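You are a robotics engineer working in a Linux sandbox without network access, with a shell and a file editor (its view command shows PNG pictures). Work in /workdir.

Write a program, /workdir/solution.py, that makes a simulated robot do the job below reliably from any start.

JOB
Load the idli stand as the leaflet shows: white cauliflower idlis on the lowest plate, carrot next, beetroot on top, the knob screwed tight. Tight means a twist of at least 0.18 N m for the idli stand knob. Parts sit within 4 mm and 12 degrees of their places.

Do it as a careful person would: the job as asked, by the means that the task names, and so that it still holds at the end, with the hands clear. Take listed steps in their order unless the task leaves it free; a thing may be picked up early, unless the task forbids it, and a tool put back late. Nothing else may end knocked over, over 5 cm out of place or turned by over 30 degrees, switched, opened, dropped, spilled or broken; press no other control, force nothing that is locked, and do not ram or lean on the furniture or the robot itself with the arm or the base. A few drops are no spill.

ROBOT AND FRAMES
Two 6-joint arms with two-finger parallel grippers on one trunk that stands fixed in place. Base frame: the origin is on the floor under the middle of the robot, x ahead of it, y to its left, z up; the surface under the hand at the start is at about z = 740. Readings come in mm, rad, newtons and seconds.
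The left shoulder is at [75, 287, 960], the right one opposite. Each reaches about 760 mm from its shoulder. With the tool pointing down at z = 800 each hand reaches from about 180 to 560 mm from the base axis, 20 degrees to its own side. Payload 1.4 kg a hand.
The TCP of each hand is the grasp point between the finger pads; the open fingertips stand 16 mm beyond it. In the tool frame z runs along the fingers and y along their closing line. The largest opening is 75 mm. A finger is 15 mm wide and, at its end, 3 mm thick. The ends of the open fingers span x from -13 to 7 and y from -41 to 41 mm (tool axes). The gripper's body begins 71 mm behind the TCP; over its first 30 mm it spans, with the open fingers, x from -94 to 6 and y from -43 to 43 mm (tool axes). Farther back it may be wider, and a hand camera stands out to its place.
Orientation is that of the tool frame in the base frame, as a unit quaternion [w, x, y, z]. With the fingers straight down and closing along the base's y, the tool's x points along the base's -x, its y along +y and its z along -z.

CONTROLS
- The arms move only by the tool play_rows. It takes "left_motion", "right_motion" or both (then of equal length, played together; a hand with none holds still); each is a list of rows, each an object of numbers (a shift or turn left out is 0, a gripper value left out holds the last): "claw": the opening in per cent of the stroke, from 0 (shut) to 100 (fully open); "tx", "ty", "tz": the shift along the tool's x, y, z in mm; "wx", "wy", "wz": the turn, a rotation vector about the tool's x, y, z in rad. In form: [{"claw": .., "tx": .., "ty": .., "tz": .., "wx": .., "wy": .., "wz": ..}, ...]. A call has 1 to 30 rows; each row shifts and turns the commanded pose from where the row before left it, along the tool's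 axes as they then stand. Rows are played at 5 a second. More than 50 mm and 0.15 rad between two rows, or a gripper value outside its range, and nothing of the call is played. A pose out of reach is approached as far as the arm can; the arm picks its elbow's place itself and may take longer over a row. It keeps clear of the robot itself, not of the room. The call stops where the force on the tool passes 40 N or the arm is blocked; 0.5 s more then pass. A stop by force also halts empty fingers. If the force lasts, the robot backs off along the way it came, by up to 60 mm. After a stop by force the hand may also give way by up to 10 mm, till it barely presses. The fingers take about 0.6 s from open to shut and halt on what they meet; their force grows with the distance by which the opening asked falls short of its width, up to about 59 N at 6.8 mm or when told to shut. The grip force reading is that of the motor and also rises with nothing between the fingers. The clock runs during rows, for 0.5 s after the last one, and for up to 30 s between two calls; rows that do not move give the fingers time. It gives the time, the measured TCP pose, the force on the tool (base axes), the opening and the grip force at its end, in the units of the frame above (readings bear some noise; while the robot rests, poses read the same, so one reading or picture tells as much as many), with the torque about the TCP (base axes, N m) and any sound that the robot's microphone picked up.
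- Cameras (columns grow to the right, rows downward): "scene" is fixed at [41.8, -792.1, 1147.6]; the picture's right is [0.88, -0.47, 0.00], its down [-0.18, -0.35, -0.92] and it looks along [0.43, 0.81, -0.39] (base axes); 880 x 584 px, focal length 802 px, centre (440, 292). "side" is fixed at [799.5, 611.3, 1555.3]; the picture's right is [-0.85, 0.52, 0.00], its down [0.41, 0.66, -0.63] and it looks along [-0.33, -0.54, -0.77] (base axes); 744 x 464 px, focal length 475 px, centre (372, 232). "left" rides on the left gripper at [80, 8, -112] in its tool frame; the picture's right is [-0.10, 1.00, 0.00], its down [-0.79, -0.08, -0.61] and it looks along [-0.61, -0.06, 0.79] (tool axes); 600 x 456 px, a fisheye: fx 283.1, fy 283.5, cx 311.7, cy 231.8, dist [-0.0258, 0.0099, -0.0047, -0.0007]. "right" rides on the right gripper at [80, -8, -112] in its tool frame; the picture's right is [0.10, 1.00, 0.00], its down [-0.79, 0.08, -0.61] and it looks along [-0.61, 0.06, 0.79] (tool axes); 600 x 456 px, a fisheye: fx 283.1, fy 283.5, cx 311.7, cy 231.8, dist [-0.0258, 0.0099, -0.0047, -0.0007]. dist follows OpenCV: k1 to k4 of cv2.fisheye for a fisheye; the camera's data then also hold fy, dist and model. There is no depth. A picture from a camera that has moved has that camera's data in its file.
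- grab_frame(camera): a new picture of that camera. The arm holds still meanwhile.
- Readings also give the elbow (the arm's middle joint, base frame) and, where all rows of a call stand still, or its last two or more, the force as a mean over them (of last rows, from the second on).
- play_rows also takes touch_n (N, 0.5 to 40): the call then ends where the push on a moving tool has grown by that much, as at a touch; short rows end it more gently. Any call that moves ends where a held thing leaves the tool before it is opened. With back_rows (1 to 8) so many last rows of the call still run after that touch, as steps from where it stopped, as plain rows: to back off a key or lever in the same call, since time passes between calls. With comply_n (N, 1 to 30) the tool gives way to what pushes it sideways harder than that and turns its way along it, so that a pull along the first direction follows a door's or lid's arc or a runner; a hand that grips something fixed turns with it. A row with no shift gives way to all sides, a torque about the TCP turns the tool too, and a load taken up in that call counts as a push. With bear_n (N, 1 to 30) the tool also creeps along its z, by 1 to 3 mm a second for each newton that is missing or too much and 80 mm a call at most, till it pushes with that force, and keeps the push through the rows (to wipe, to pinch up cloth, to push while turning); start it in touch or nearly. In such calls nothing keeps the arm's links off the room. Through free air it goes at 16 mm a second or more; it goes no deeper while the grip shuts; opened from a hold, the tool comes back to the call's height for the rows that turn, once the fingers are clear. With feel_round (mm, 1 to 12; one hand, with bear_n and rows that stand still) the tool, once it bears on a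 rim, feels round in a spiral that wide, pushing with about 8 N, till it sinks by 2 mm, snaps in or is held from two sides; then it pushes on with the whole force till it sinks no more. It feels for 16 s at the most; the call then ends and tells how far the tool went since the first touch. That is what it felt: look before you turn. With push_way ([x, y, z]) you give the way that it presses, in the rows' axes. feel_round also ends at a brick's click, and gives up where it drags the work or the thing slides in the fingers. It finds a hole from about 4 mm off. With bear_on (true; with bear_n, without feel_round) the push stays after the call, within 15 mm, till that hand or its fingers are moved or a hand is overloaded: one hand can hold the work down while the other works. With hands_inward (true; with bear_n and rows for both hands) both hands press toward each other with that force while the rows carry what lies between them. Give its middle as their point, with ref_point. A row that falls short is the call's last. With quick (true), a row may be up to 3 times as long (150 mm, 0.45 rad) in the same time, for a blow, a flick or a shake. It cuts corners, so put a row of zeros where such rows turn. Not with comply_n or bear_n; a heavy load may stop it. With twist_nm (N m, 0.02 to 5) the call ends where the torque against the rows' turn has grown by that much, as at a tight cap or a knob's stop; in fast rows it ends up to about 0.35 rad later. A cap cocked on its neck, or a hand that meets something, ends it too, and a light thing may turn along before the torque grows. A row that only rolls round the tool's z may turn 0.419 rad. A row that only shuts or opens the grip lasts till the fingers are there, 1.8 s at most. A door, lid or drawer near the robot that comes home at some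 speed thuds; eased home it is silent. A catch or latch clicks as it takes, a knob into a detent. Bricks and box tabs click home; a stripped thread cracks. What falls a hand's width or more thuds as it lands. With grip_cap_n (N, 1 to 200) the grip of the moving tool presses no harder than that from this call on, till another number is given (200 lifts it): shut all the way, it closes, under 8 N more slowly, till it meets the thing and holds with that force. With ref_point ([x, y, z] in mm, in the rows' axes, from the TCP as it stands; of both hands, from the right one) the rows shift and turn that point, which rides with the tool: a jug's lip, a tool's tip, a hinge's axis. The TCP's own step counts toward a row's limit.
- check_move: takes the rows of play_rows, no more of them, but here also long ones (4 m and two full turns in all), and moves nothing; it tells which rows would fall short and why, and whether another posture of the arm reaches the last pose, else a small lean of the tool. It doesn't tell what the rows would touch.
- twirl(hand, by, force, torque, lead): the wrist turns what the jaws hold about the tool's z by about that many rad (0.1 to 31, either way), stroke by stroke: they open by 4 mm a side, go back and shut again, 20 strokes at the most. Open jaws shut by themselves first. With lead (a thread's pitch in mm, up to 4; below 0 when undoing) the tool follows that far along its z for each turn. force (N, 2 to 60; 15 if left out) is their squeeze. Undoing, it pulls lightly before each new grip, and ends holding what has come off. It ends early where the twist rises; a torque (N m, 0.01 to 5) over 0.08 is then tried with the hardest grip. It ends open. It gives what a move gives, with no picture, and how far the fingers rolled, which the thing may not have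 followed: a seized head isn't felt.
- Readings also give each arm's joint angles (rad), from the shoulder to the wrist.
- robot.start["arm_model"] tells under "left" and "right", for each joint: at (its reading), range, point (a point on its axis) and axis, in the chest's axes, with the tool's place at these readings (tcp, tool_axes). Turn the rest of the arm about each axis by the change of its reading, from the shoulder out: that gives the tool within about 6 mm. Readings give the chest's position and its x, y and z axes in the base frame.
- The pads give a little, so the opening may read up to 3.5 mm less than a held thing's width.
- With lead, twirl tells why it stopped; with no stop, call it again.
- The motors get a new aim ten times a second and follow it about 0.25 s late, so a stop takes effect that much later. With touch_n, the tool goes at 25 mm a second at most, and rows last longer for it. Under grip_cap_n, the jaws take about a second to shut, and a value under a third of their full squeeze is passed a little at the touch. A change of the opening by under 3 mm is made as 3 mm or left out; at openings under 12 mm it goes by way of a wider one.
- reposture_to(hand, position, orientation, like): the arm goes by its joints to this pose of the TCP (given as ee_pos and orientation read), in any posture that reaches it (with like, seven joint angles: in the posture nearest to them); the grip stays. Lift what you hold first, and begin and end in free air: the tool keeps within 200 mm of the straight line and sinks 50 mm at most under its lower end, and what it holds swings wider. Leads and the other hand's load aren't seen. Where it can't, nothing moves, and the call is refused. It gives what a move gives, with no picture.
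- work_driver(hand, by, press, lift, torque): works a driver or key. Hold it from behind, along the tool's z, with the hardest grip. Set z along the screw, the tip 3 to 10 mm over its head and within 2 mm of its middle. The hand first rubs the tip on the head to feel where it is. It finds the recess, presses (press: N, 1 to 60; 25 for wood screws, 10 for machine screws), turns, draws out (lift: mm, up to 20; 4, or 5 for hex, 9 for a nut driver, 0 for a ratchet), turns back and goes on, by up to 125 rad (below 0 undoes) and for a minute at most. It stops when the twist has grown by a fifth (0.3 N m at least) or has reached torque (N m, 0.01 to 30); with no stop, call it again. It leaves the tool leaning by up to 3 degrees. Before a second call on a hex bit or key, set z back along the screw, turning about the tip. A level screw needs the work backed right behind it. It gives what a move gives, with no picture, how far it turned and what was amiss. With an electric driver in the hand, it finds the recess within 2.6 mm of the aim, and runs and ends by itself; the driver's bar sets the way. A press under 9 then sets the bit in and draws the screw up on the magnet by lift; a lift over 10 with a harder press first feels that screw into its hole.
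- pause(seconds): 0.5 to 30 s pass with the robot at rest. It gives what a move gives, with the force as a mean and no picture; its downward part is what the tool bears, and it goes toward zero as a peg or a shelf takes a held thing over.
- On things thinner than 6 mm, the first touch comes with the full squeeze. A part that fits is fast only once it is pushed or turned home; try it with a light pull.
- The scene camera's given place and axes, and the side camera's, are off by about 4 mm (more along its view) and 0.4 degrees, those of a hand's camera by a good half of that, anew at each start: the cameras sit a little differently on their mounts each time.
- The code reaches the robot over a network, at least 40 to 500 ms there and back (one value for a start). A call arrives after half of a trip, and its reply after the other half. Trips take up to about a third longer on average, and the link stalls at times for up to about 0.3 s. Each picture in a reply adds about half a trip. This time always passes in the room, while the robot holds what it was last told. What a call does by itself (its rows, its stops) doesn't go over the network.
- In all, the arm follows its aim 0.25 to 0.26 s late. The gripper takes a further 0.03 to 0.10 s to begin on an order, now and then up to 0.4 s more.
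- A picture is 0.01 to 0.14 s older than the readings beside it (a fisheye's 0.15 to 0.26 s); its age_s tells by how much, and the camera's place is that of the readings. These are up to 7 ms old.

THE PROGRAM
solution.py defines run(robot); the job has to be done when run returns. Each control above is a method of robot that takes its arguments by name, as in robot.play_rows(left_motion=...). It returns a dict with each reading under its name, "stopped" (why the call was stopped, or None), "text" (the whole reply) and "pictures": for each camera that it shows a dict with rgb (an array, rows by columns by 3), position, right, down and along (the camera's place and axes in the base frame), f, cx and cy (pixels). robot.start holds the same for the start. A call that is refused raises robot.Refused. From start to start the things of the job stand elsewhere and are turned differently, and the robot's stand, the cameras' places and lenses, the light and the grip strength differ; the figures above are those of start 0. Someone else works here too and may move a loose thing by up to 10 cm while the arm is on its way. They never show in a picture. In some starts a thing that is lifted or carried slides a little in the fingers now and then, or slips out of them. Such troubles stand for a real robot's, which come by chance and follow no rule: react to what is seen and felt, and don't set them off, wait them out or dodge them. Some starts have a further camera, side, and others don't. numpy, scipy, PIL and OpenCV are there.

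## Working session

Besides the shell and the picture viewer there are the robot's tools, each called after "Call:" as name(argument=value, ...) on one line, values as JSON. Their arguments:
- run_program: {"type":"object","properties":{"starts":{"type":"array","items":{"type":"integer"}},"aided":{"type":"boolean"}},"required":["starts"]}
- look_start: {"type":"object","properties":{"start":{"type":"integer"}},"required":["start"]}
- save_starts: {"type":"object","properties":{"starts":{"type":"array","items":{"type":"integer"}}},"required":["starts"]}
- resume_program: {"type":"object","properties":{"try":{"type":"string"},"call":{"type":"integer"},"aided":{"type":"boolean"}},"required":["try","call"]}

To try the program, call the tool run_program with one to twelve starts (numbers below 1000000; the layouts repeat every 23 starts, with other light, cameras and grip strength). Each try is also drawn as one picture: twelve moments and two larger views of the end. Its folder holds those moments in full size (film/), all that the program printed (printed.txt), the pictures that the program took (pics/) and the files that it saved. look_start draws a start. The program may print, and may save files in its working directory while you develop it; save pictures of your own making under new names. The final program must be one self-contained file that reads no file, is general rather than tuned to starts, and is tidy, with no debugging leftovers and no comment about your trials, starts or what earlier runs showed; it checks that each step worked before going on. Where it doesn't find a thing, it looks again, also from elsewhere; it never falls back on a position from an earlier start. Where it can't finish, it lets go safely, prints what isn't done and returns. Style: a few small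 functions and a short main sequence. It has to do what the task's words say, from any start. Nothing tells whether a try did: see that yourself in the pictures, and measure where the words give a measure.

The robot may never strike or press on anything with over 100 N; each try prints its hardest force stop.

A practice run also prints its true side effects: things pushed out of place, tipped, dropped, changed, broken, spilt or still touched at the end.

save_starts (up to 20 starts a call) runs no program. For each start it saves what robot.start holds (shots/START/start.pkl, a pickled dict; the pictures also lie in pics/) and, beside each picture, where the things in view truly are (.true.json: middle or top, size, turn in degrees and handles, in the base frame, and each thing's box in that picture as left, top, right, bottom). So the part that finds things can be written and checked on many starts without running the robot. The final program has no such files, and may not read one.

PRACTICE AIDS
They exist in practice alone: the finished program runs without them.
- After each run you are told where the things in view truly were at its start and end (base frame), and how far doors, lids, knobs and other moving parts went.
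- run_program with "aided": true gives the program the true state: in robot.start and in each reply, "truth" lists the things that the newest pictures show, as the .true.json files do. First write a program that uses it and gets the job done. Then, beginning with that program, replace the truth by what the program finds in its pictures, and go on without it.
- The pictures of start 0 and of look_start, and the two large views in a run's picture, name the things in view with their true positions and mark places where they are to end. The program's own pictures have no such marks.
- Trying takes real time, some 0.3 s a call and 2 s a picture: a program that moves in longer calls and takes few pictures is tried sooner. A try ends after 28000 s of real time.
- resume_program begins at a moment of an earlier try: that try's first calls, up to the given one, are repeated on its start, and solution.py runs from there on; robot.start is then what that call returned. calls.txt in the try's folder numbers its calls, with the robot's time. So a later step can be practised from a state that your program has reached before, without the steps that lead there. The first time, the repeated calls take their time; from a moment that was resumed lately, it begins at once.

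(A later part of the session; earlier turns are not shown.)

Call:
run_program(starts=[12,13,14,15,16,17,18,19,20,21,22,4], aided=true)

```text
start 12: the program ran to its end; ended at 1234 s after 755 calls; force stops 0; side effects: none; picture: runs/014_start12/film.png
truly, at the start (base frame, mm): idli stand foot middle [541.0, -94.0, 825.0], turned 24.0 degrees; spacer middle [409.0, -57.0, 748.0], turned -133.0 degrees; idli plate middle [319.0, 103.0, 754.0], turned -74.0 degrees; small cauliflower idli middle [373.0, -281.0, 757.0], turned -97.0 degrees; small cauliflower idli middle [452.0, -352.0, 757.0], turned 8.0 degrees; small cauliflower idli middle [461.0, -501.0, 757.0], turned -65.0 degrees; small cauliflower idli middle [530.0, -422.0, 757.0], turned 160.0 degrees; spacer middle [406.0, -159.0, 748.0], turned -92.0 degrees; idli plate middle [519.0, 118.0, 754.0], turned -62.0 degrees; small carrot idli middle [378.0, -356.0, 757.0], turned 160.0 degrees; small carrot idli middle [387.0, -506.0, 757.0], turned -154.0 degrees; small carrot idli middle [456.0, -427.0, 757.0], turned 104.0 degrees; small carrot idli middle [521.0, -272.0, 757.0], turned -37.0 degrees; spacer middle [306.0, -119.0, 748.0], turned 172.0 degrees; idli plate middle [420.0, 285.0, 754.0], turned -105.0 degrees; small beetroot idli middle [382.0, -431.0, 757.0], turned 80.0 degrees
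truly, at the end (base frame, mm): idli stand foot middle [301.0, -78.0, 825.0], turned 25.0 degrees; spacer middle [301.0, -77.0, 890.0], turned -151.0 degrees; idli plate middle [301.0, -77.0, 780.0], turned -64.0 degrees; small cauliflower idli middle [255.0, -62.0, 784.0], turned -21.0 degrees; small cauliflower idli middle [347.0, -93.0, 784.0], turned 72.0 degrees; small cauliflower idli middle [316.0, -31.0, 784.0], turned 90.0 degrees; small cauliflower idli middle [285.0, -123.0, 784.0], turned 45.0 degrees; spacer middle [301.0, -78.0, 758.0], turned -81.0 degrees; idli plate middle [301.0, -77.0, 824.0], turned 26.0 degrees; small carrot idli middle [255.0, -61.0, 828.0], turned -168.0 degrees; small carrot idli middle [347.0, -92.0, 828.0], turned -129.0 degrees; small carrot idli middle [317.0, -31.0, 828.0], turned -170.0 degrees; small carrot idli middle [285.0, -123.0, 828.0], turned -142.0 degrees; spacer middle [301.0, -77.0, 846.0], turned -178.0 degrees; idli plate middle [301.0, -77.0, 868.0], turned 116.0 degrees; small beetroot idli middle [347.0, -94.0, 872.0], turned 64.0 degrees
foot: the fingers did not close squarely on the foot

start 13: the program ran to its end; ended at 1266 s after 692 calls; force stops 0; side effects: none; picture: runs/014_start13/film.png
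truly, at the start (base frame, mm): idli stand foot middle [548.0, 71.0, 825.0], turned -95.0 degrees; spacer middle [297.0, 427.0, 748.0], turned -160.0 degrees; idli plate middle [379.0, 243.0, 754.0], turned -85.0 degrees; small cauliflower idli middle [456.0, -141.0, 757.0], turned -105.0 degrees; small cauliflower idli middle [524.0, -221.0, 757.0], turned 0.0 degrees; small cauliflower idli middle [513.0, -370.0, 757.0], turned -72.0 degrees; small cauliflower idli middle [593.0, -301.0, 757.0], turned 152.0 degrees; spacer middle [449.0, 36.0, 748.0], turned -165.0 degrees; idli plate middle [576.0, 267.0, 754.0], turned -54.0 degrees; small carrot idli middle [451.0, -215.0, 757.0], turned 153.0 degrees; small carrot idli middle [440.0, -365.0, 757.0], turned -162.0 degrees; small carrot idli middle [519.0, -296.0, 757.0], turned 97.0 degrees; small carrot idli middle [604.0, -151.0, 757.0], turned -45.0 degrees; spacer middle [382.0, 18.0, 748.0], turned -71.0 degrees; idli plate middle [470.0, 435.0, 754.0], turned -105.0 degrees; small beetroot idli middle [445.0, -290.0, 757.0], turned 72.0 degrees
truly, at the end (base frame, mm): idli stand foot middle [322.0, -35.0, 825.0], turned 122.0 degrees; spacer middle [322.0, -34.0, 890.0], turned 171.0 degrees; idli plate middle [322.0, -35.0, 780.0], turned -154.0 degrees; small cauliflower idli middle [276.0, -20.0, 784.0], turned -17.0 degrees; small cauliflower idli middle [369.0, -51.0, 784.0], turned -23.0 degrees; small cauliflower idli middle [337.0, 11.0, 784.0], turned 86.0 degrees; small cauliflower idli middle [307.0, -81.0, 784.0], turned -169.0 degrees; spacer middle [322.0, -35.0, 758.0], turned 2.0 degrees; idli plate middle [322.0, -35.0, 824.0], turned 24.0 degrees; small carrot idli middle [340.0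, 10.0, 828.0], turned 131.0 degrees; small carrot idli middle [276.0, -18.0, 828.0], turned -106.0 degrees; small carrot idli middle [368.0, -52.0, 828.0], turned 75.0 degrees; small carrot idli middle [305.0, -80.0, 828.0], turned -49.0 degrees; spacer middle [321.0, -35.0, 802.0], turned -89.0 degrees; idli plate middle [322.0, -35.0, 868.0], turned -156.0 degrees; small beetroot idli middle [339.0, 10.0, 872.0], turned 52.0 degrees
foot: the fingers did not close squarely on the foot
white: the idli slipped out of the fingers

start 14: the program ran to its end; ended at 1239 s after 728 calls; force stops 0; side effects: none; picture: runs/014_start14/film.png
truly, at the start (base frame, mm): idli stand foot middle [564.0, -53.0, 825.0], turned 140.0 degrees; spacer middle [360.0, -63.0, 748.0], turned 165.0 degrees; idli plate middle [375.0, 165.0, 754.0], turned -80.0 degrees; small cauliflower idli middle [360.0, -231.0, 757.0], turned -104.0 degrees; small cauliflower idli middle [429.0, -311.0, 757.0], turned 1.0 degrees; small cauliflower idli middle [419.0, -461.0, 757.0], turned -72.0 degrees; small cauliflower idli middle [498.0, -391.0, 757.0], turned 153.0 degrees; spacer middle [403.0, -42.0, 748.0], turned 83.0 degrees; idli plate middle [603.0, 156.0, 754.0], turned -74.0 degrees; small carrot idli middle [355.0, -306.0, 757.0], turned 153.0 degrees; small carrot idli middle [345.0, -456.0, 757.0], turned -161.0 degrees; small carrot idli middle [424.0, -386.0, 757.0], turned 97.0 degrees; small carrot idli middle [508.0, -241.0, 757.0], turned -45.0 degrees; spacer middle [392.0, 28.0, 748.0], turned 2.0 degrees; idli plate middle [470.0, 335.0, 754.0], turned -105.0 degrees; small beetroot idli middle [350.0, -381.0, 757.0], turned 73.0 degrees
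truly, at the end (base frame, mm): idli stand foot middle [316.0, -36.0, 825.0], turned 99.0 degrees; spacer middle [317.0, -36.0, 802.0], turned 166.0 degrees; idli plate middle [316.0, -36.0, 780.0], turned 8.0 degrees; small cauliflower idli middle [277.0, -7.0, 784.0], turned -36.0 degrees; small cauliflower idli middle [346.0, 3.0, 784.0], turned 109.0 degrees; small cauliflower idli middle [355.0, -66.0, 784.0], turned -38.0 degrees; small cauliflower idli middle [287.0, -75.0, 784.0], turned 114.0 degrees; spacer middle [316.0, -36.0, 846.0], turned 75.0 degrees; idli plate middle [316.0, -36.0, 868.0], turned -173.0 degrees; small carrot idli middle [277.0, -8.0, 828.0], turned 161.0 degrees; small carrot idli middle [345.0, 2.0, 828.0], turned -97.0 degrees; small carrot idli middle [354.0, -66.0, 828.0], turned 55.0 degrees; small carrot idli middle [286.0, -75.0, 828.0], turned 172.0 degrees; spacer middle [316.0, -36.0, 890.0], turned -58.0 degrees; idli plate middle [316.0, -36.0, 824.0], turned -172.0 degrees; small beetroot idli middle [354.0, -66.0, 872.0], turned 33.0 degrees
carrot: the idli slipped out of the fingers
carrot: the idli does not show where it was

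start 15: the program ran to its end; ended at 1335 s after 765 calls; force stops 0; side effects: none; picture: runs/014_start15/film.png
truly, at the start (base frame, mm): idli stand foot middle [513.0, 42.0, 825.0], turned -103.0 degrees; spacer middle [319.0, 22.0, 748.0], turned 110.0 degrees; idli plate middle [279.0, 252.0, 754.0], turned -89.0 degrees; small cauliflower idli middle [268.0, -138.0, 757.0], turned -103.0 degrees; small cauliflower idli middle [339.0, -217.0, 757.0], turned 2.0 degrees; small cauliflower idli middle [332.0, -366.0, 757.0], turned -71.0 degrees; small cauliflower idli middle [410.0, -295.0, 757.0], turned 154.0 degrees; spacer middle [403.0, 26.0, 748.0], turned -20.0 degrees; idli plate middle [491.0, 288.0, 754.0], turned -50.0 degrees; small carrot idli middle [265.0, -213.0, 757.0], turned 154.0 degrees; small carrot idli middle [259.0, -363.0, 757.0], turned -160.0 degrees; small carrot idli middle [336.0, -292.0, 757.0], turned 98.0 degrees; small carrot idli middle [416.0, -145.0, 757.0], turned -43.0 degrees; spacer middle [216.0, -10.0, 748.0], turned 123.0 degrees; idli plate middle [370.0, 435.0, 754.0], turned -105.0 degrees; small beetroot idli middle [262.0, -288.0, 757.0], turned 74.0 degrees
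truly, at the end (base frame, mm): idli stand foot middle [324.0, 73.0, 825.0], turned -172.0 degrees; spacer middle [323.0, 73.0, 802.0], turned 58.0 degrees; idli plate middle [324.0, 73.0, 780.0], turned -85.0 degrees; small cauliflower idli middle [362.0, 42.0, 784.0], turned -57.0 degrees; small cauliflower idli middle [287.0, 105.0, 784.0], turned 96.0 degrees; small cauliflower idli middle [356.0, 110.0, 784.0], turned -84.0 degrees; small cauliflower idli middle [293.0, 37.0, 784.0], turned 114.0 degrees; spacer middle [324.0, 74.0, 890.0], turned -14.0 degrees; idli plate middle [324.0, 73.0, 824.0], turned 5.0 degrees; small carrot idli middle [356.0, 110.0, 828.0], turned 91.0 degrees; small carrot idli middle [361.0, 41.0, 828.0], turned -95.0 degrees; small carrot idli middle [287.0, 104.0, 828.0], turned 165.0 degrees; small carrot idli middle [293.0, 36.0, 828.0], turned -177.0 degrees; spacer middle [324.0, 73.0, 758.0], turned -38.0 degrees; idli plate middle [324.0, 73.0, 868.0], turned -174.0 degrees; small beetroot idli middle [361.0, 42.0, 872.0], turned 130.0 degrees
foot: the fingers did not close squarely on the foot

start 16: the program ran to its end; ended at 2140 s after 1269 calls; force stops 0; side effects: is knob on the floor; picture: runs/014_start16/film.png
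truly, at the start (base frame, mm): idli stand foot middle [461.0, 68.0, 825.0], turned -87.0 degrees; spacer middle [250.0, 4.0, 748.0], turned 127.0 degrees; idli plate middle [322.0, 314.0, 754.0], turned -87.0 degrees; small cauliflower idli middle [356.0, -88.0, 757.0], turned -106.0 degrees; small cauliflower idli middle [423.0, -169.0, 757.0], turned -1.0 degrees; small cauliflower idli middle [409.0, -318.0, 757.0], turned -73.0 degrees; small cauliflower idli middle [490.0, -250.0, 757.0], turned 151.0 degrees; spacer middle [351.0, 74.0, 748.0], turned -13.0 degrees; idli plate middle [521.0, 254.0, 754.0], turned -68.0 degrees; small carrot idli middle [349.0, -162.0, 757.0], turned 152.0 degrees; small carrot idli middle [336.0, -312.0, 757.0], turned -163.0 degrees; small carrot idli middle [416.0, -244.0, 757.0], turned 96.0 degrees; small carrot idli middle [504.0, -101.0, 757.0], turned -46.0 degrees; spacer middle [298.0, 189.0, 748.0], turned 104.0 degrees; idli plate middle [420.0, 485.0, 754.0], turned -105.0 degrees; small beetroot idli middle [343.0, -237.0, 757.0], turned 71.0 degrees
truly, at the end (base frame, mm): idli stand foot middle [307.0, 110.0, 825.0], turned -36.0 degrees; spacer middle [307.0, 110.0, 890.0], turned 128.0 degrees; idli plate middle [307.0, 110.0, 780.0], turned -126.0 degrees; small cauliflower idli middle [356.0, 118.0, 784.0], turned -106.0 degrees; small cauliflower idli middle [299.0, 158.0, 784.0], turned 0.0 degrees; small cauliflower idli middle [260.0, 102.0, 784.0], turned 124.0 degrees; small cauliflower idli middle [315.0, 62.0, 784.0], turned 157.0 degrees; spacer middle [307.0, 109.0, 802.0], turned -54.0 degrees; idli plate middle [307.0, 109.0, 824.0], turned 58.0 degrees; small carrot idli middle [297.0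, 157.0, 828.0], turned 153.0 degrees; small carrot idli middle [260.0, 99.0, 828.0], turned 164.0 degrees; small carrot idli middle [355.0, 120.0, 828.0], turned 106.0 degrees; small carrot idli middle [318.0, 62.0, 828.0], turned -33.0 degrees; spacer middle [307.0, 110.0, 846.0], turned 64.0 degrees; idli plate middle [307.0, 110.0, 868.0], turned -122.0 degrees; small beetroot idli middle [295.0, 157.0, 872.0], turned 82.0 degrees
foot: the knob slipped out of the fingers
foot: the fingers did not close squarely on the foot
beetroot: the idli slipped out of the fingers
knob: there is no knob to be seen
knob: there is no knob to be seen
knob: there is no knob to be seen
knob: there is no knob to be seen
knob: there is no knob to be seen
knob: there is no knob to be seen
knob: there is no knob to be seen
knob: there is no knob to be seen
knob: there is no knob to be seen
knob: there is no knob to be seen
Stopped: the step "knob" did not work. Not done: knob, tightening

start 17: the program ran to its end; ended at 1359 s after 752 calls; force stops 0; side effects: none; picture: runs/014_start17/film.png
truly, at the start (base frame, mm): idli stand foot middle [534.0, -103.0, 825.0], turned -88.0 degrees; spacer middle [323.0, -56.0, 748.0], turned -136.0 degrees; idli plate middle [372.0, 107.0, 754.0], turned -84.0 degrees; small cauliflower idli middle [367.0, -273.0, 757.0], turned -102.0 degrees; small cauliflower idli middle [439.0, -350.0, 757.0], turned 3.0 degrees; small cauliflower idli middle [435.0, -499.0, 757.0], turned -70.0 degrees; small cauliflower idli middle [511.0, -426.0, 757.0], turned 155.0 degrees; spacer middle [387.0, -35.0, 748.0], turned -153.0 degrees; idli plate middle [572.0, 134.0, 754.0], turned -66.0 degrees; small carrot idli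 middle [365.0, -348.0, 757.0], turned 155.0 degrees; small carrot idli middle [361.0, -498.0, 757.0], turned -159.0 degrees; small carrot idli middle [437.0, -425.0, 757.0], turned 99.0 degrees; small carrot idli middle [514.0, -276.0, 757.0], turned -42.0 degrees; spacer middle [611.0, -243.0, 748.0], turned -16.0 degrees; idli plate middle [470.0, 285.0, 754.0], turned -105.0 degrees; small beetroot idli middle [363.0, -423.0, 757.0], turned 75.0 degrees
truly, at the end (base frame, mm): idli stand foot middle [320.0, -80.0, 825.0], turned -73.0 degrees; spacer middle [321.0, -79.0, 758.0], turned -157.0 degrees; idli plate middle [321.0, -80.0, 780.0], turned 14.0 degrees; small cauliflower idli middle [345.0, -38.0, 784.0], turned -118.0 degrees; small cauliflower idli middle [363.0, -106.0, 784.0], turned 8.0 degrees; small cauliflower idli middle [278.0, -56.0, 784.0], turned 53.0 degrees; small cauliflower idli middle [296.0, -122.0, 784.0], turned 130.0 degrees; spacer middle [320.0, -81.0, 802.0], turned 152.0 degrees; idli plate middle [321.0, -80.0, 868.0], turned -74.0 degrees; small carrot idli middle [278.0, -57.0, 828.0], turned 170.0 degrees; small carrot idli middle [364.0, -103.0, 828.0], turned -116.0 degrees; small carrot idli middle [343.0, -37.0, 828.0], turned -176.0 degrees; small carrot idli middle [297.0, -123.0, 828.0], turned -69.0 degrees; spacer middle [321.0, -80.0, 890.0], turned 13.0 degrees; idli plate middle [321.0, -80.0, 824.0], turned -163.0 degrees; small beetroot idli middle [344.0, -37.0, 872.0], turned 60.0 degrees
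foot: the fingers did not close squarely on the spacer
foot: the fingers did not close squarely on the foot

start 18: the program ran to its end; ended at 1020 s after 627 calls; force stops 0; side effects: none; picture: runs/014_start18/film.png
truly, at the start (base frame, mm): idli stand foot middle [520.0, 17.0, 825.0], turned 108.0 degrees; spacer middle [324.0, 105.0, 748.0], turned 126.0 degrees; idli plate middle [375.0, 265.0, 754.0], turned -80.0 degrees; small cauliflower idli middle [396.0, -130.0, 757.0], turned -102.0 degrees; small cauliflower idli middle [468.0, -207.0, 757.0], turned 3.0 degrees; small cauliflower idli middle [463.0, -357.0, 757.0], turned -70.0 degrees; small cauliflower idli middle [539.0, -285.0, 757.0], turned 155.0 degrees; spacer middle [361.0, 10.0, 748.0], turned 59.0 degrees; idli plate middle [605.0, 301.0, 754.0], turned -87.0 degrees; small carrot idli middle [394.0, -205.0, 757.0], turned 155.0 degrees; small carrot idli middle [389.0, -355.0, 757.0], turned -159.0 degrees; small carrot idli middle [465.0, -282.0, 757.0], turned 99.0 degrees; small carrot idli middle [544.0, -135.0, 757.0], turned -43.0 degrees; spacer middle [315.0, -28.0, 748.0], turned -176.0 degrees; idli plate middle [470.0, 435.0, 754.0], turned -105.0 degrees; small beetroot idli middle [391.0, -280.0, 757.0], turned 75.0 degrees
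truly, at the end (base frame, mm): idli stand foot middle [312.0, 71.0, 825.0], turned 59.0 degrees; spacer middle [312.0, 71.0, 802.0], turned 128.0 degrees; idli plate middle [312.0, 71.0, 780.0], turned -121.0 degrees; small cauliflower idli middle [265.0, 59.0, 784.0], turned 168.0 degrees; small cauliflower idli middle [300.0, 118.0, 784.0], turned 41.0 degrees; small cauliflower idli middle [359.0, 83.0, 784.0], turned -70.0 degrees; small cauliflower idli middle [324.0, 23.0, 784.0], turned 75.0 degrees; spacer middle [312.0, 71.0, 846.0], turned 95.0 degrees; idli plate middle [312.0, 71.0, 824.0], turned -120.0 degrees; small carrot idli middle [300.0, 118.0, 828.0], turned 155.0 degrees; small carrot idli middle [265.0, 58.0, 828.0], turned 160.0 degrees; small carrot idli middle [360.0, 83.0, 828.0], turned 99.0 degrees; small carrot idli middle [324.0, 25.0, 828.0], turned 8.0 degrees; spacer middle [312.0, 71.0, 890.0], turned -155.0 degrees; idli plate middle [312.0, 71.0, 868.0], turned -123.0 degrees; small beetroot idli middle [360.0, 80.0, 872.0], turned 75.0 degrees
knob: the knob does not show where it was
knob: the knob does not show where it was
knob: the knob does not show where it was
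knob: the knob does not show where it was
knob: the knob does not show where it was
knob: the knob does not show where it was
knob: the knob does not show where it was
knob: the knob does not show where it was
knob: the knob does not show where it was
knob: the knob does not show where it was
Stopped: the step "knob" did not work. Not done: knob, tightening

start 19: the program ran to its end; ended at 1132 s after 692 calls; force stops 0; side effects: none; picture: runs/014_start19/film.png
truly, at the start (base frame, mm): idli stand foot middle [449.0, 10.0, 825.0], turned -91.0 degrees; spacer middle [284.0, -14.0, 748.0], turned 174.0 degrees; idli plate middle [317.0, 200.0, 754.0], turned -80.0 degrees; small cauliflower idli middle [306.0, -180.0, 757.0], turned -97.0 degrees; small cauliflower idli middle [385.0, -250.0, 757.0], turned 8.0 degrees; small cauliflower idli middle [394.0, -400.0, 757.0], turned -65.0 degrees; small cauliflower idli middle [463.0, -320.0, 757.0], turned 160.0 degrees; spacer middle [323.0, -81.0, 748.0], turned -33.0 degrees; idli plate middle [535.0, 250.0, 754.0], turned -50.0 degrees; small carrot idli middle [311.0, -254.0, 757.0], turned 160.0 degrees; small carrot idli middle [320.0, -404.0, 757.0], turned -154.0 degrees; small carrot idli middle [389.0, -325.0, 757.0], turned 104.0 degrees; small carrot idli middle [454.0, -171.0, 757.0], turned -37.0 degrees; spacer middle [611.0, -133.0, 748.0], turned -81.0 degrees; idli plate middle [420.0, 385.0, 754.0], turned -105.0 degrees; small beetroot idli middle [315.0, -329.0, 757.0], turned 80.0 degrees
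truly, at the end (base frame, mm): idli stand foot middle [312.0, 15.0, 825.0], turned -139.0 degrees; spacer middle [311.0, 15.0, 802.0], turned 148.0 degrees; idli plate middle [311.0, 15.0, 780.0], turned -47.0 degrees; small cauliflower idli middle [262.0, 17.0, 784.0], turned -3.0 degrees; small cauliflower idli middle [313.0, 64.0, 784.0], turned 150.0 degrees; small cauliflower idli middle [360.0, 14.0, 784.0], turned -2.0 degrees; small cauliflower idli middle [310.0, -34.0, 784.0], turned 43.0 degrees; spacer middle [311.0, 16.0, 758.0], turned -50.0 degrees; idli plate middle [311.0, 15.0, 824.0], turned 44.0 degrees; small carrot idli middle [262.0, 16.0, 828.0], turned -150.0 degrees; small carrot idli middle [313.0, 64.0, 828.0], turned -142.0 degrees; small carrot idli middle [361.0, 14.0, 828.0], turned 98.0 degrees; small carrot idli middle [311.0, -34.0, 828.0], turned -143.0 degrees; spacer middle [311.0, 15.0, 890.0], turned -28.0 degrees; idli plate middle [312.0, 15.0, 868.0], turned -134.0 degrees; small beetroot idli middle [311.0, 64.0, 872.0], turned 70.0 degrees
foot: the fingers did not close squarely on the foot

start 20: the program ran to its end; ended at 1102 s after 733 calls; force stops 0; side effects: none; picture: runs/014_start20/film.png
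truly, at the start (base frame, mm): idli stand foot middle [637.0, -108.0, 825.0], turned 39.0 degrees; spacer middle [499.0, -17.0, 748.0], turned 179.0 degrees; idli plate middle [425.0, 115.0, 754.0], turned -80.0 degrees; small cauliflower idli middle [414.0, -288.0, 757.0], turned -94.0 degrees; small cauliflower idli middle [496.0, -354.0, 757.0], turned 11.0 degrees; small cauliflower idli middle [512.0, -503.0, 757.0], turned -62.0 degrees; small cauliflower idli middle [578.0, -421.0, 757.0], turned 163.0 degrees; spacer middle [375.0, 248.0, 748.0], turned 121.0 degrees; idli plate middle [622.0, 137.0, 754.0], turned -53.0 degrees; small carrot idli middle [422.0, -362.0, 757.0], turned 163.0 degrees; small carrot idli middle [439.0, -511.0, 757.0], turned -151.0 degrees; small carrot idli middle [504.0, -429.0, 757.0], turned 107.0 degrees; small carrot idli middle [561.0, -272.0, 757.0], turned -35.0 degrees; spacer middle [376.0, -28.0, 748.0], turned -134.0 degrees; idli plate middle [520.0, 285.0, 754.0], turned -105.0 degrees; small beetroot idli middle [430.0, -437.0, 757.0], turned 83.0 degrees
truly, at the end (base frame, mm): idli stand foot middle [365.0, -36.0, 825.0], turned 3.0 degrees; spacer middle [364.0, -36.0, 758.0], turned 149.0 degrees; idli plate middle [364.0, -36.0, 780.0], turned 1.0 degrees; small cauliflower idli middle [397.0, 0.0, 784.0], turned -134.0 degrees; small cauliflower idli middle [330.0, -71.0, 784.0], turned -111.0 degrees; small cauliflower idli middle [400.0, -70.0, 784.0], turned -41.0 degrees; small cauliflower idli middle [329.0, -3.0, 784.0], turned 165.0 degrees; spacer middle [365.0, -35.0, 890.0], turned 61.0 degrees; idli plate middle [365.0, -36.0, 868.0], turned -93.0 degrees; small carrot idli middle [400.0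, -69.0, 828.0], turned 75.0 degrees; small carrot idli middle [328.0, -1.0, 828.0], turned 90.0 degrees; small carrot idli middle [331.0, -71.0, 828.0], turned -26.0 degrees; small carrot idli middle [398.0, 0.0, 828.0], turned -73.0 degrees; spacer middle [365.0, -36.0, 846.0], turned -132.0 degrees; idli plate middle [364.0, -35.0, 824.0], turned -179.0 degrees; small beetroot idli middle [400.0, -3.0, 872.0], turned 44.0 degrees

start 21: the program ran to its end; ended at 1135 s after 757 calls; force stops 0; side effects: none; picture: runs/014_start21/film.png
truly, at the start (base frame, mm): idli stand foot middle [514.0, 110.0, 825.0], turned 178.0 degrees; spacer middle [369.0, 36.0, 748.0], turned 44.0 degrees; idli plate middle [325.0, 315.0, 754.0], turned -80.0 degrees; small cauliflower idli middle [308.0, -71.0, 757.0], turned -100.0 degrees; small cauliflower idli middle [382.0, -146.0, 757.0], turned 5.0 degrees; small cauliflower idli middle [382.0, -296.0, 757.0], turned -68.0 degrees; small cauliflower idli middle [456.0, -220.0, 757.0], turned 156.0 degrees; spacer middle [277.0, 461.0, 748.0], turned 148.0 degrees; idli plate middle [516.0, 319.0, 754.0], turned -53.0 degrees; small carrot idli middle [308.0, -146.0, 757.0], turned 157.0 degrees; small carrot idli middle [308.0, -296.0, 757.0], turned -157.0 degrees; small carrot idli middle [382.0, -221.0, 757.0], turned 101.0 degrees; small carrot idli middle [456.0, -70.0, 757.0], turned -41.0 degrees; spacer middle [336.0, 101.0, 748.0], turned -105.0 degrees; idli plate middle [420.0, 485.0, 754.0], turned -105.0 degrees; small beetroot idli middle [308.0, -221.0, 757.0], turned 77.0 degrees
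truly, at the end (base frame, mm): idli stand foot middle [313.0, 86.0, 825.0], turned 126.0 degrees; spacer middle [312.0, 86.0, 846.0], turned 72.0 degrees; idli plate middle [313.0, 86.0, 780.0], turned -142.0 degrees; small cauliflower idli middle [361.0, 80.0, 784.0], turned -114.0 degrees; small cauliflower idli middle [320.0, 135.0, 784.0], turned -85.0 degrees; small cauliflower idli middle [265.0, 92.0, 784.0], turned 118.0 degrees; small cauliflower idli middle [306.0, 37.0, 784.0], turned 156.0 degrees; spacer middle [312.0, 85.0, 802.0], turned 124.0 degrees; idli plate middle [313.0, 86.0, 824.0], turned -146.0 degrees; small carrot idli middle [322.0, 135.0, 828.0], turned 128.0 degrees; small carrot idli middle [265.0, 95.0, 828.0], turned -130.0 degrees; small carrot idli middle [362.0, 77.0, 828.0], turned 78.0 degrees; small carrot idli middle [305.0, 38.0, 828.0], turned -168.0 degrees; spacer middle [313.0, 87.0, 758.0], turned -129.0 degrees; idli plate middle [313.0, 86.0, 868.0], turned -58.0 degrees; small beetroot idli middle [360.0, 76.0, 872.0], turned 34.0 degrees
foot: the fingers did not close squarely on the foot
spacer: the fingers did not close squarely on the spacer

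start 22: the program ran to its end; ended at 1079 s after 766 calls; force stops 1, the hardest at 40 N; side effects: none; picture: runs/014_start22/film.png
truly, at the start (base frame, mm): idli stand foot middle [454.0, 3.0, 825.0], turned -109.0 degrees; spacer middle [320.0, 13.0, 748.0], turned -86.0 degrees; idli plate middle [325.0, 215.0, 754.0], turned -80.0 degrees; small cauliflower idli middle [413.0, -173.0, 757.0], turned -101.0 degrees; small cauliflower idli middle [486.0, -249.0, 757.0], turned 3.0 degrees; small cauliflower idli middle [483.0, -399.0, 757.0], turned -69.0 degrees; small cauliflower idli middle [558.0, -325.0, 757.0], turned 155.0 degrees; spacer middle [303.0, 63.0, 748.0], turned -170.0 degrees; idli plate middle [525.0, 215.0, 754.0], turned -57.0 degrees; small carrot idli middle [412.0, -248.0, 757.0], turned 156.0 degrees; small carrot idli middle [409.0, -398.0, 757.0], turned -158.0 degrees; small carrot idli middle [484.0, -324.0, 757.0], turned 100.0 degrees; small carrot idli middle [561.0, -175.0, 757.0], turned -42.0 degrees; spacer middle [324.0, -392.0, 748.0], turned 159.0 degrees; idli plate middle [420.0, 385.0, 754.0], turned -105.0 degrees; small beetroot idli middle [410.0, -323.0, 757.0], turned 75.0 degrees
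truly, at the end (base frame, mm): idli stand foot middle [324.0, -21.0, 825.0], turned -146.0 degrees; spacer middle [325.0, -22.0, 758.0], turned -96.0 degrees; idli plate middle [324.0, -21.0, 780.0], turned -54.0 degrees; small cauliflower idli middle [276.0, -14.0, 784.0], turned -10.0 degrees; small cauliflower idli middle [372.0, -29.0, 784.0], turned 39.0 degrees; small cauliflower idli middle [317.0, -70.0, 784.0], turned -105.0 degrees; small cauliflower idli middle [332.0, 27.0, 784.0], turned 152.0 degrees; spacer middle [325.0, -21.0, 846.0], turned -79.0 degrees; idli plate middle [325.0, -21.0, 824.0], turned 35.0 degrees; small carrot idli middle [276.0, -13.0, 828.0], turned -180.0 degrees; small carrot idli middle [334.0, 26.0, 828.0], turned -98.0 degrees; small carrot idli middle [372.0, -31.0, 828.0], turned 82.0 degrees; small carrot idli middle [316.0, -70.0, 828.0], turned -31.0 degrees; spacer middle [325.0, -21.0, 890.0], turned -168.0 degrees; idli plate middle [325.0, -22.0, 868.0], turned -148.0 degrees; small beetroot idli middle [336.0, 25.0, 872.0], turned 59.0 degrees
spacer: the spacer slipped out of the fingers
knob: stopped in row 2 (right hand): the force on the tool passed its limit at 40 N (the readings are from after the stop); the commanded pose is now the measured one
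knob: the knob does not show where it was

start 4: the program ran to its end; ended at 766 s after 499 calls; force stops 0; side effects: none; picture: runs/014_start4/film.png
truly, at the start (base frame, mm): idli stand foot middle [455.0, -12.0, 825.0], turned -75.0 degrees; spacer middle [342.0, -10.0, 748.0], turned 25.0 degrees; idli plate middle [431.0, 212.0, 754.0], turned -87.0 degrees; small cauliflower idli middle [416.0, -177.0, 757.0], turned -105.0 degrees; small cauliflower idli middle [485.0, -257.0, 757.0], turned 0.0 degrees; small cauliflower idli middle [474.0, -407.0, 757.0], turned -72.0 degrees; small cauliflower idli middle [553.0, -337.0, 757.0], turned 152.0 degrees; spacer middle [626.0, 82.0, 748.0], turned -154.0 degrees; idli plate middle [629.0, 241.0, 754.0], turned -50.0 degrees; small carrot idli middle [411.0, -252.0, 757.0], turned 153.0 degrees; small carrot idli middle [400.0, -401.0, 757.0], turned -162.0 degrees; small carrot idli middle [479.0, -332.0, 757.0], turned 97.0 degrees; small carrot idli middle [564.0, -187.0, 757.0], turned -45.0 degrees; spacer middle [580.0, 61.0, 748.0], turned 142.0 degrees; idli plate middle [520.0, 385.0, 754.0], turned -105.0 degrees; small beetroot idli middle [405.0, -326.0, 757.0], turned 72.0 degrees
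truly, at the end (base frame, mm): idli stand foot middle [360.0, 28.0, 825.0], turned -130.0 degrees; spacer middle [361.0, 28.0, 846.0], turned 17.0 degrees; idli plate middle [361.0, 28.0, 780.0], turned -130.0 degrees; small cauliflower idli middle [356.0, 77.0, 784.0], turned -125.0 degrees; small cauliflower idli middle [410.0, 33.0, 784.0], turned -10.0 degrees; small cauliflower idli middle [366.0, -20.0, 784.0], turned -83.0 degrees; small cauliflower idli middle [312.0, 23.0, 784.0], turned -139.0 degrees; spacer middle [360.0, 28.0, 890.0], turned -170.0 degrees; idli plate middle [361.0, 28.0, 824.0], turned 51.0 degrees; small carrot idli middle [357.0, 76.0, 828.0], turned 153.0 degrees; small carrot idli middle [409.0, 33.0, 828.0], turned 157.0 degrees; small carrot idli middle [366.0, -21.0, 828.0], turned 65.0 degrees; small carrot idli middle [313.0, 23.0, 828.0], turned -66.0 degrees; spacer middle [361.0, 28.0, 758.0], turned 125.0 degrees; idli plate middle [360.0, 28.0, 868.0], turned 51.0 degrees; small beetroot idli middle [355.0, 76.0, 872.0], turned 82.0 degrees
foot: the fingers did not close squarely on the foot
knob: the knob is out of reach
knob: the knob is out of reach
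knob: the knob is out of reach
knob: the knob is out of reach
knob: the knob is out of reach
knob: the knob is out of reach
knob: the knob is out of reach
knob: the knob is out of reach
knob: the knob is out of reach
knob: the knob is out of reach
Stopped: the step "knob" did not work. Not done: knob, tightening
```

```bash
cd /workdir; cat > dev/lg.sh <<'E'
#!/bin/bash
# lg.sh RUN a b [pattern to drop]
awk -v a=$2 -v b=$3 '$1>=a && $1<=b' /workdir/runs/$1/log.txt | grep -vE "${4:-settle|TRUE}" | sed 's/ local .*//' | cut -c1-${W:-190}
E
chmod +x dev/lg.sh; for s in 4 12 13 14 15 16 17 18 19 20 21 22; do echo == $s $(grep -c doubt runs/014_start$s/log.txt) doubts $(grep -c nudged runs/014_start$s/log.txt) nudges, $(grep "MAP" runs/014_start$s/log.txt | sed 's/.*missing/missing/'); grep -E "TROUBLE|STOPPED|TEXT" runs/014_start$s/log.txt | cut -c1-150 | uniq -f1 | head -6; grep " wind" runs/014_start$s/log.txt | tail -n 4 | awk '{printf "%s:%s/p%s/t%s/s%s ", $1,$3,$5,$8,$10}'; echo; done
```

```text
== 4 0 doubts 0 nudges, missing {}
  79 TROUBLE foot the fingers did not close squarely on the foot
 498 TROUBLE knob the knob is out of reach

== 12 0 doubts 0 nudges, missing {'white': 1, 'carrot': 1, 'beetroot': 1}
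 143 TROUBLE foot the fingers did not close squarely on the foot
739:-180.00/p20/t0.12/s0.00 747:-10.00/p20/t0.24/s0.18 749:-20.00/p20/t0.31/s0.32 751:-30.00/p20/t0.41/s0.89 
== 13 1 doubts 0 nudges, missing {'beetroot': 1}
  91 TROUBLE foot the fingers did not close squarely on the foot
 194 STOPPED stopped in row 7 (right hand): the held thing left the tool; the commanded pose is now the measured one
 194 TEXT play_rows [heard: thud stopped in row 7 (right hand): the held thing left the tool; the commanded pose is now the measured one]
 196 TROUBLE white the idli slipped out of the fingers
682:-20.00/p20/t0.15/s0.30 684:-30.00/p20/t0.26/s0.62 686:-40.00/p20/t0.31/s2.24 688:-50.00/p20/t0.46/s2.52 
== 14 0 doubts 0 nudges, missing {}
 315 STOPPED stopped in row 3 (right hand): the held thing left the tool; the commanded pose is now the measured one
 315 TEXT play_rows [stopped in row 3 (right hand): the held thing left the tool; the commanded pose is now the measured one]
 317 TROUBLE carrot the idli slipped out of the fingers
 326 TROUBLE carrot the idli does not show where it was
711:-180.00/p2/t0.12/s3.14 719:-45.00/p2/t0.12/s37.51 722:-55.00/p20/t0.28/s0.30 724:-65.00/p20/t0.36/s0.20 
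== 15 1 doubts 0 nudges, missing {'plate': 1}
 143 TROUBLE foot the fingers did not close squarely on the foot
744:-180.00/p2/t0.14/s0.69 756:-45.00/p2/t0.27/s40.00 759:-55.00/p20/t0.27/s0.45 761:-65.00/p20/t0.41/s0.50 
== 16 0 doubts 0 nudges, missing {}
  61 STOPPED stopped in row 4 (left hand): the held thing left the tool; the commanded pose is now the measured one
  61 TEXT play_rows [stopped in row 4 (left hand): the held thing left the tool; the commanded pose is now the measured one]
  63 TROUBLE foot the knob slipped out of the fingers
 171 TROUBLE foot the fingers did not close squarely on the foot
 261 TEXT play_rows [heard: thud, thud, thud, thud]
 550 STOPPED stopped in row 4 (right hand): the held thing left the tool; the commanded pose is now the measured one

== 17 1 doubts 0 nudges, missing {'beetroot': 1}
 115 TROUBLE foot the fingers did not close squarely on the spacer
 149 TROUBLE foot the fingers did not close squarely on the foot
730:-180.00/p2/t0.00/s1.45 743:-45.00/p2/t0.19/s24.61 746:-55.00/p20/t0.29/s0.70 748:-65.00/p20/t0.41/s0.19 
== 18 0 doubts 0 nudges, missing {}
 475 TROUBLE knob the knob does not show where it was

== 19 0 doubts 0 nudges, missing {}
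  81 TROUBLE foot the fingers did not close squarely on the foot
670:-180.00/p2/t0.04/s5.31 684:-10.00/p20/t0.12/s0.18 686:-20.00/p20/t0.21/s0.16 688:-30.00/p20/t0.34/s0.22 
== 20 0 doubts 0 nudges, missing {'carrot': 1, 'beetroot': 1}
 731 TEXT play_rows [right hand out of reach, approached as far as the arm can: row 3 (row 3: joint 4 at its end (1 is at the shoulder); short by 10.0
711:-180.00/p2/t0.08/s0.47 724:-45.00/p2/t0.16/s34.50 727:-55.00/p20/t0.33/s0.34 729:-65.00/p20/t0.36/s1.35 
== 21 1 doubts 0 nudges, missing {}
 104 TROUBLE foot the fingers did not close squarely on the foot
 497 TROUBLE spacer the fingers did not close squarely on the spacer
736:-180.00/p2/t0.05/s10.54 748:-10.00/p20/t0.11/s2.60 750:-20.00/p20/t0.18/s4.08 753:-30.00/p28/t0.27/s3.05 
== 22 1 doubts 0 nudges, missing {}
 333 STOPPED stopped in row 4 (right hand): the held thing left the tool; the commanded pose is now the measured one
 333 TEXT play_rows [stopped in row 4 (right hand): the held thing left the tool; the commanded pose is now the measured one]
 335 TROUBLE spacer the spacer slipped out of the fingers
 488 STOPPED stopped in row 2 (right hand): the force on the tool passed its limit at 40 N (the readings are from after the stop); the commanded pose 
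 488 TEXT play_rows [stops so far: 1, the hardest at 40 N stopped in row 2 (right hand): the force on the tool passed its limit at 40 N (the readings 
 489 TEXT reposture_to [stops so far: 1, the hardest at 40 N]
756:-20.00/p20/t0.13/s0.41 758:-30.00/p20/t0.21/s0.14 760:-40.00/p20/t0.31/s0.30 762:-50.00/p20/t0.41/s0.53 
```

```bash
cd /workdir && grep -E "MAP" runs/014_start4/log.txt | cut -c1-900; dev/lg.sh 014_start4 470 499 | head -30; dev/lg.sh 014_start18 555 600 | head -40; dev/lg.sh 014_start16 36 100
```

```text
  37 MAP [[plate [430.8 205.1] 11] [plate [521.5 377.3] 8] [foot [452.7 -19.2] 12] [white [ 467.9 -413.4] 7] [carrot [ 474.  -338.8] 9] [beetroot [ 400.5 -333. ] 7] [white [ 480.2 -264.2] 10] [carrot [ 406.6 -258.4] 8] [white [ 412.8 -183.6] 9] [knob [693.4 -48.3] 13] [spacer [338.6 -76.6] 8] [spacer [339.8 -15.8] 6] [spacer [578.4  53. ] 12] [spacer [625.2  72.7] 12] [beetroot [ 553.7 -270.1] 9] [carrot [ 559.8 -195.6] 6] [plate [628.7 231.9] 10] [beetroot [ 486.4 -189.7] 9] [carrot [ 394.6 -407.7] 2] [white [ 547.5 -344.9] 4] [beetroot [ 541.6 -419.5] 3]] missing {}
 475   look 112 left [473.7 150.5 799.9] s 3
 475  grip spacer [474.2 146.9 755.1] [left [240.  20. 230.] 0] 6.42
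 476   travel left [474.2 146.9 806.6] margin 25 height 850 ends [31.47 40.16]
 478   look 113 left [472.4 148.2 805.6] s 3
 483  gripped spacer 21.70 [-4.8  0.7 -0.6]
 485    held [0.9 0.7 0.3] 0.77
 485   look 114 left [472.4 150.  809.2] k 2
 485   travel left [359.1  20.4 943.8] margin 25 height 965 ends [67.21 20.34]
 487    held [0.1 0.3 0. ] 0.66
 487   look 115 left [356.7  19.7 942.2] pk 2
 488  lower 918.00 [-2.5  0.1 -3.3] 21.70
 489    held [ 0.3 -0.1  0.1] 0.71
 489   look 116 left [356.6  22.  925.5] pk 2
 492  lower 898.00 [-0.4  0.7 -2.3] 21.70
 493  lower 882.00 [-1.1 -1.2  0.1] 21.70
 494  lower 882.00 [-0.7 -0.7  0.5] 21.70
 498   look 117 left [357.4  20.8 938.1] pk 2
 498 DONE 2 left; t 752.90
 498  grip knob [694.2 -49.7 764.1] None inf
 498  grip knob [694.2 -49.7 764.1] None inf
 498  grip knob [694.2 -49.7 764.1] None inf
 498  grip knob [694.2 -49.7 764.1] None inf
 498  grip knob [694.2 -49.7 764.1] None inf
 498  grip knob [694.2 -49.7 764.1] None inf
 498  grip knob [694.2 -49.7 764.1] None inf
 498  grip knob [694.2 -49.7 764.1] None inf
 498  grip knob [694.2 -49.7 764.1] None inf
 498 TROUBLE knob the knob is out of reach
 498  grip knob [694.2 -49.7 764.1] None inf
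 498  grip knob [694.2 -49.7 764.1] None inf
 556   look 142 left [470.2 165.  865.1] p 2
 556  missing {'knob': 1}
 556   travel left [470. 110. 965.] margin 25 height 0 ends [63.34 97.97]
 558   look 143 left [469.5 110.5 962.3]  2
 558  missing {'knob': 1}
 558   travel left [522.4 107.3 960. ] margin 25 height 0 ends [95.57 123.34]
 560   look 144 left [522.4 106.  958.8]  2
 560  missing {'knob': 1}
 560   travel left [400. 250. 950.] margin 25 height 0 ends [122.58 132.86]
 562   look 145 left [397.6 248.6 949.7]  2
 562  missing {'knob': 1}
 562   travel left [550. 250. 940.] margin 25 height 0 ends [130.99 169.95]
 564   look 146 left [549.3 248.3 937. ]  2
 564  missing {'knob': 1}
 564   travel left [350. 120. 965.] margin 25 height 0 ends [167.49 69.01]
 566   look 147 left [350.8 119.3 965.6] p 2
 566  missing {'knob': 1}
 566   travel left [520. 300. 900.] margin 25 height 0 ends [68.94 162.01]
 568   look 148 left [519.7 298.6 899.9]  2
 568  missing {'knob': 1}
 568   travel left [380. 300. 970.] margin 25 height 0 ends [161.79 159.05]
 570   look 149 left [380.6 298.7 970.2] k 2
 570  grip knob [469.9 162.6 763.6] [left [250.   0. 240.] 0] 13.21
 571   travel left [469.9 162.6 818.6] margin 25 height 0 ends [158.35 37.89]
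 573   look 150 left [469.9 162.5 816.8]  2
 573 TROUBLE knob the knob does not show where it was
 577   look 151 left [470.8 162.8 864.8]  2
 577  missing {'knob': 1}
 577   travel left [470. 110. 965.] margin 25 height 0 ends [74.93 97.91]
 579   look 152 left [472.8 108.7 967.4]  2
 579  missing {'knob': 1}
 579   travel left [522.4 107.3 960. ] margin 25 height 0 ends [101.63 123.30]
 581   look 153 left [523.1 106.  960.3]  2
 581  missing {'knob': 1}
 581   travel left [400. 250. 950.] margin 25 height 0 ends [123.91 132.70]
 583   look 154 left [397.  249.1 949. ]  2
 583  missing {'knob': 1}
 583   travel left [550. 250. 940.] margin 25 height 0 ends [130.78 169.78]
 585   look 155 left [552.2 249.9 940.4]  2
 585  missing {'knob': 1}
  37   look 16 right [ 300.4 -379.4  888.6] iiiiiiii 21
  37 MAP [[plate [514.  256.3] 12] [foot [454.3  69.6] 12] [carrot [ 410.1 -241.4] 9] [beetroot [ 336.6 -234.8] 7] [white [ 416.8 -166.7] 9] [carrot [ 343.2 -160.3] 7] [beetroot [423.5 -92.3
  37 site [312.  84. 740.] [[331.90 400] [459.30 410]]
  37  grip spacer [343.9  75.5 754.7] [left [130.   0. 130.] 0] 3.98
  37   travel right [ 280. -420.  980.] margin 25 height 0 ends [69.53 101.28]
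  40   travel left [343.9  75.5 806.2] margin 25 height 900 ends [100.46 28.41]
  42   look 17 left [340.7  75.  807.2] fpksss 21
  45  gripped spacer 21.40 [ 0.2  0.6 -0.6]
  47    held [-0.1  0.2 -0. ] 0.91
  47   look 18 left [344.9  76.5 804.5] kpfss 20
  47   travel left [435.8 356.4 805.9] margin 25 height 900 ends [26.96 54.59]
  49    held [ 0.9  0.1 -0. ] 0.78
  49   look 19 left [435.1 355.9 807.8] ppskf 20
  55   look 20 left [436.1 357.1 801.2] psspk 21
  55  grip knob [270.4  77.1 764.9] [left [120.   0. 120.] 0] 3.10
  56   travel left [270.4  77.1 819.9] margin 25 height 900 ends [38.23 37.91]
  58   look 21 left [267.7  78.  820.9] pkfs 21
  61  gripped knob 31.70 [-0.  -0.7 -0.3]
  61 STOPPED stopped in row 4 (left hand): the held thing left the tool; the commanded pose is now the measured one
  61 TEXT play_rows [stopped in row 4 (left hand): the held thing left the tool; the commanded pose is now the measured one]
  63 TROUBLE foot the knob slipped out of the fingers
  67   look 22 left [273.1  77.2 872. ] spfsi 20
  67  missing {'knob': 1}
  67   travel left [260. 160. 960.] margin 25 height 0 ends [58.51 66.14]
  69   look 23 left [260.9 160.5 962.1] spsfp 20
  69  missing {'knob': 1}
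  69   travel left [350.  40. 970.] margin 25 height 0 ends [67.06 99.81]
  71   look 24 left [351.   40.6 967.8] issiifpipsisiiiipii 20
  71  missing {'knob': 1}
  71   travel left [350. 120. 965.] margin 25 height 0 ends [97.74 94.85]
  73   look 25 left [349.5 119.4 965.3] fsiiisipi 20
  73  missing {'knob': 1}
  73   travel left [470. 110. 965.] margin 25 height 0 ends [95.11 43.65]
  75   look 26 left [468.  110.9 963.5] fiiiipiiiiii 20
  75  missing {'knob': 1}
  75   travel left [400. 250. 950.] margin 25 height 0 ends [42.27 164.71]
  77   look 27 left [400.1 249.1 949.7] pspfs 20
  77  missing {'knob': 1}
  77   travel left [380. 300. 970.] margin 25 height 0 ends [163.63 159.11]
  79   look 28 left [379.2 300.3 970.3] pppssiiifiiii 20
  79  missing {'knob': 1}
  79   travel left [504.9 114.6 960. ] margin 25 height 0 ends [159.55 52.49]
  81   look 29 left [506.1 115.4 958.3] sspifiiiiiiiiii 20
  81  missing {'knob': 1}
  81   travel left [330. 340. 890.] margin 25 height 0 ends [52.20 111.19]
  83   look 30 left [328.2 338.8 889.9] ppps 20
  83  missing {'knob': 1}
  83   travel left [300. 380. 890.] margin 25 height 0 ends [111.18 86.10]
  85   look 31 left [298.9 378.8 889.1] ppfpss 20
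  85  missing {'knob': 1}
  85   travel left [550. 250. 940.] margin 25 height 0 ends [85.43 141.54]
  87   look 32 left [549.1 250.4 940.7] pf 20
  87  missing {'knob': 1}
  87   travel left [520. 300. 900.] margin 25 height 0 ends [142.64 99.07]
  89   look 33 left [519.8 300.1 901.2] ppps 20
  89  missing {'knob': 1}
  89   travel left [490. 330. 930.] margin 25 height 0 ends [100.70 157.01]
  91   look 34 left [491.  329.1 929. ] ppsf 20
  91  missing {'knob': 1}
  91   travel left [530. 400. 900.] margin 25 height 0 ends [155.81 135.70]
  93   look 35 left [529.6 400.9 900. ] p 20
  93  missing {'knob': 1}
  93   travel left [400. 480. 900.] margin 25 height 0 ends [136.24 121.97]
  95   look 36 left [400.9 480.5 900.5] ppspsf 20
  95  missing {'knob': 1}
  95   travel left [480. 450. 900.] margin 25 height 0 ends [122.36 131.48]
  97   look 37 left [478.4 448.3 899. ] psspps 20
  97  missing {'knob': 1}
  97   travel left [280. 420. 980.] margin 25 height 0 ends [130.69 101.29]
  99   travel right [ 300. -380.  890.] margin 25 height 0 ends [100.73 68.81]
```

```bash
cd /workdir && python3 dev/show.py 014_start16 57 66 68 014_start18 474 572 569 014_start22 485-500 2>&1 | tail -3; dev/lg.sh 014_start22 478 520;  dev/lg.sh 014_start16 250 264
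```

```text
 478   travel right [600.  -65.2 819.2] margin 25 height 965 ends [20.57 35.30]
 480   look 119 right [602.1 -65.3 820.8] k 2
 482  gripped knob 31.80 [-0.3 -0.1 -2.5]
 484   look 120 right [598.5 -66.4 815.1]  1
 484   travel right [ 327.8 -184.2  816.5] margin 25 height 0 ends [46.48 31.39]
 486   look 121 right [ 328.2 -186.3  815.6]  1
 488 STOPPED stopped in row 2 (right hand): the force on the tool passed its limit at 40 N (the readings are from after the stop); the commanded pose is now the measured one
 488 TEXT play_rows [stops so far: 1, the hardest at 40 N stopped in row 2 (right hand): the force on the tool passed its limit at 40 N (the readings are from after the stop); the commanded 
 489 TEXT reposture_to [stops so far: 1, the hardest at 40 N]
 490 TROUBLE knob stopped in row 2 (right hand): the force on the tool passed its limit at 40 N (the readings are from after the stop); the commanded pose is now the measured one
 490 TEXT play_rows [stops so far: 1, the hardest at 40 N]
 491   travel right [599.7 -65.4 816.5] margin 25 height 0 ends [29.93 45.72]
 491 TEXT play_rows [stops so far: 1, the hardest at 40 N]
 493   look 122 right [598.2 -67.  815.3]  1
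 493 TEXT play_rows [stops so far: 1, the hardest at 40 N]
 494 TEXT play_rows [stops so far: 1, the hardest at 40 N]
 495 TEXT play_rows [stops so far: 1, the hardest at 40 N]
 496 TEXT play_rows [stops so far: 1, the hardest at 40 N]
 497 TEXT play_rows [stops so far: 1, the hardest at 40 N]
 499   look 123 right [601.2 -64.9 807.9] k 2
 499  grip knob [601.4 -64.  764.2] None inf
 499  grip knob [601.4 -64.  764.2] [right [210. -30. 220.] 0] 3.98
 499 TEXT play_rows [stops so far: 1, the hardest at 40 N]
 500   travel right [601.4 -64.  819.2] margin 25 height 0 ends [24.54 35.23]
 500 TEXT play_rows [stops so far: 1, the hardest at 40 N]
 502   look 124 right [602.8 -63.2 822.7] k 2
 502 TEXT play_rows [stops so far: 1, the hardest at 40 N]
 503 TEXT play_rows [stops so far: 1, the hardest at 40 N]
 504 TEXT play_rows [stops so far: 1, the hardest at 40 N]
 505 TEXT play_rows [stops so far: 1, the hardest at 40 N]
 506 TEXT play_rows [stops so far: 1, the hardest at 40 N]
 507 TEXT play_rows [stops so far: 1, the hardest at 40 N]
 508  gripped knob 31.00 [-1.8 -0.2 -1.9]
 508 TEXT play_rows [stops so far: 1, the hardest at 40 N]
 510   look 125 right [598.5 -65.8 813.7]  1
 510   travel right [ 326.8 -185.   817.1] margin 25 height 0 ends [44.40 32.27]
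 510 TEXT play_rows [stops so far: 1, the hardest at 40 N]
 512   look 126 right [ 325.3 -185.6  817.1]  1
 512 TEXT play_rows [stops so far: 1, the hardest at 40 N]
 513 TEXT play_rows [stops so far: 1, the hardest at 40 N]
 514 TEXT play_rows [stops so far: 1, the hardest at 40 N]
 515 TEXT play_rows [stops so far: 1, the hardest at 40 N]
 516 TEXT play_rows [stops so far: 1, the hardest at 40 N]
 518   look 127 right [ 332.7 -182.3  814.7] k 2
 518  grip knob [ 334.  -181.4  764.2] [right [140.   0. 120.] 0] 4.04
 518 TEXT play_rows [stops so far: 1, the hardest at 40 N]
 519   travel right [ 334.  -181.4  819.2] margin 25 height 0 ends [31.65 37.86]
 519 TEXT play_rows [stops so far: 1, the hardest at 40 N]
 251   look 95 right [310.3  85.7 919.9] pps 19
 261 TEXT play_rows [heard: thud, thud, thud, thud]
 263   look 96 right [325.5 110.1 934.5] pspssf 20
 263 DONE 21 left; t 446.60
 263  grip spacer [ 240.6 -143.3  754.3] [right [100.  25. 130.] 0] 5.64
 264   travel right [ 240.6 -143.3  805.8] margin 25 height 900 ends [11.70 27.70]
```

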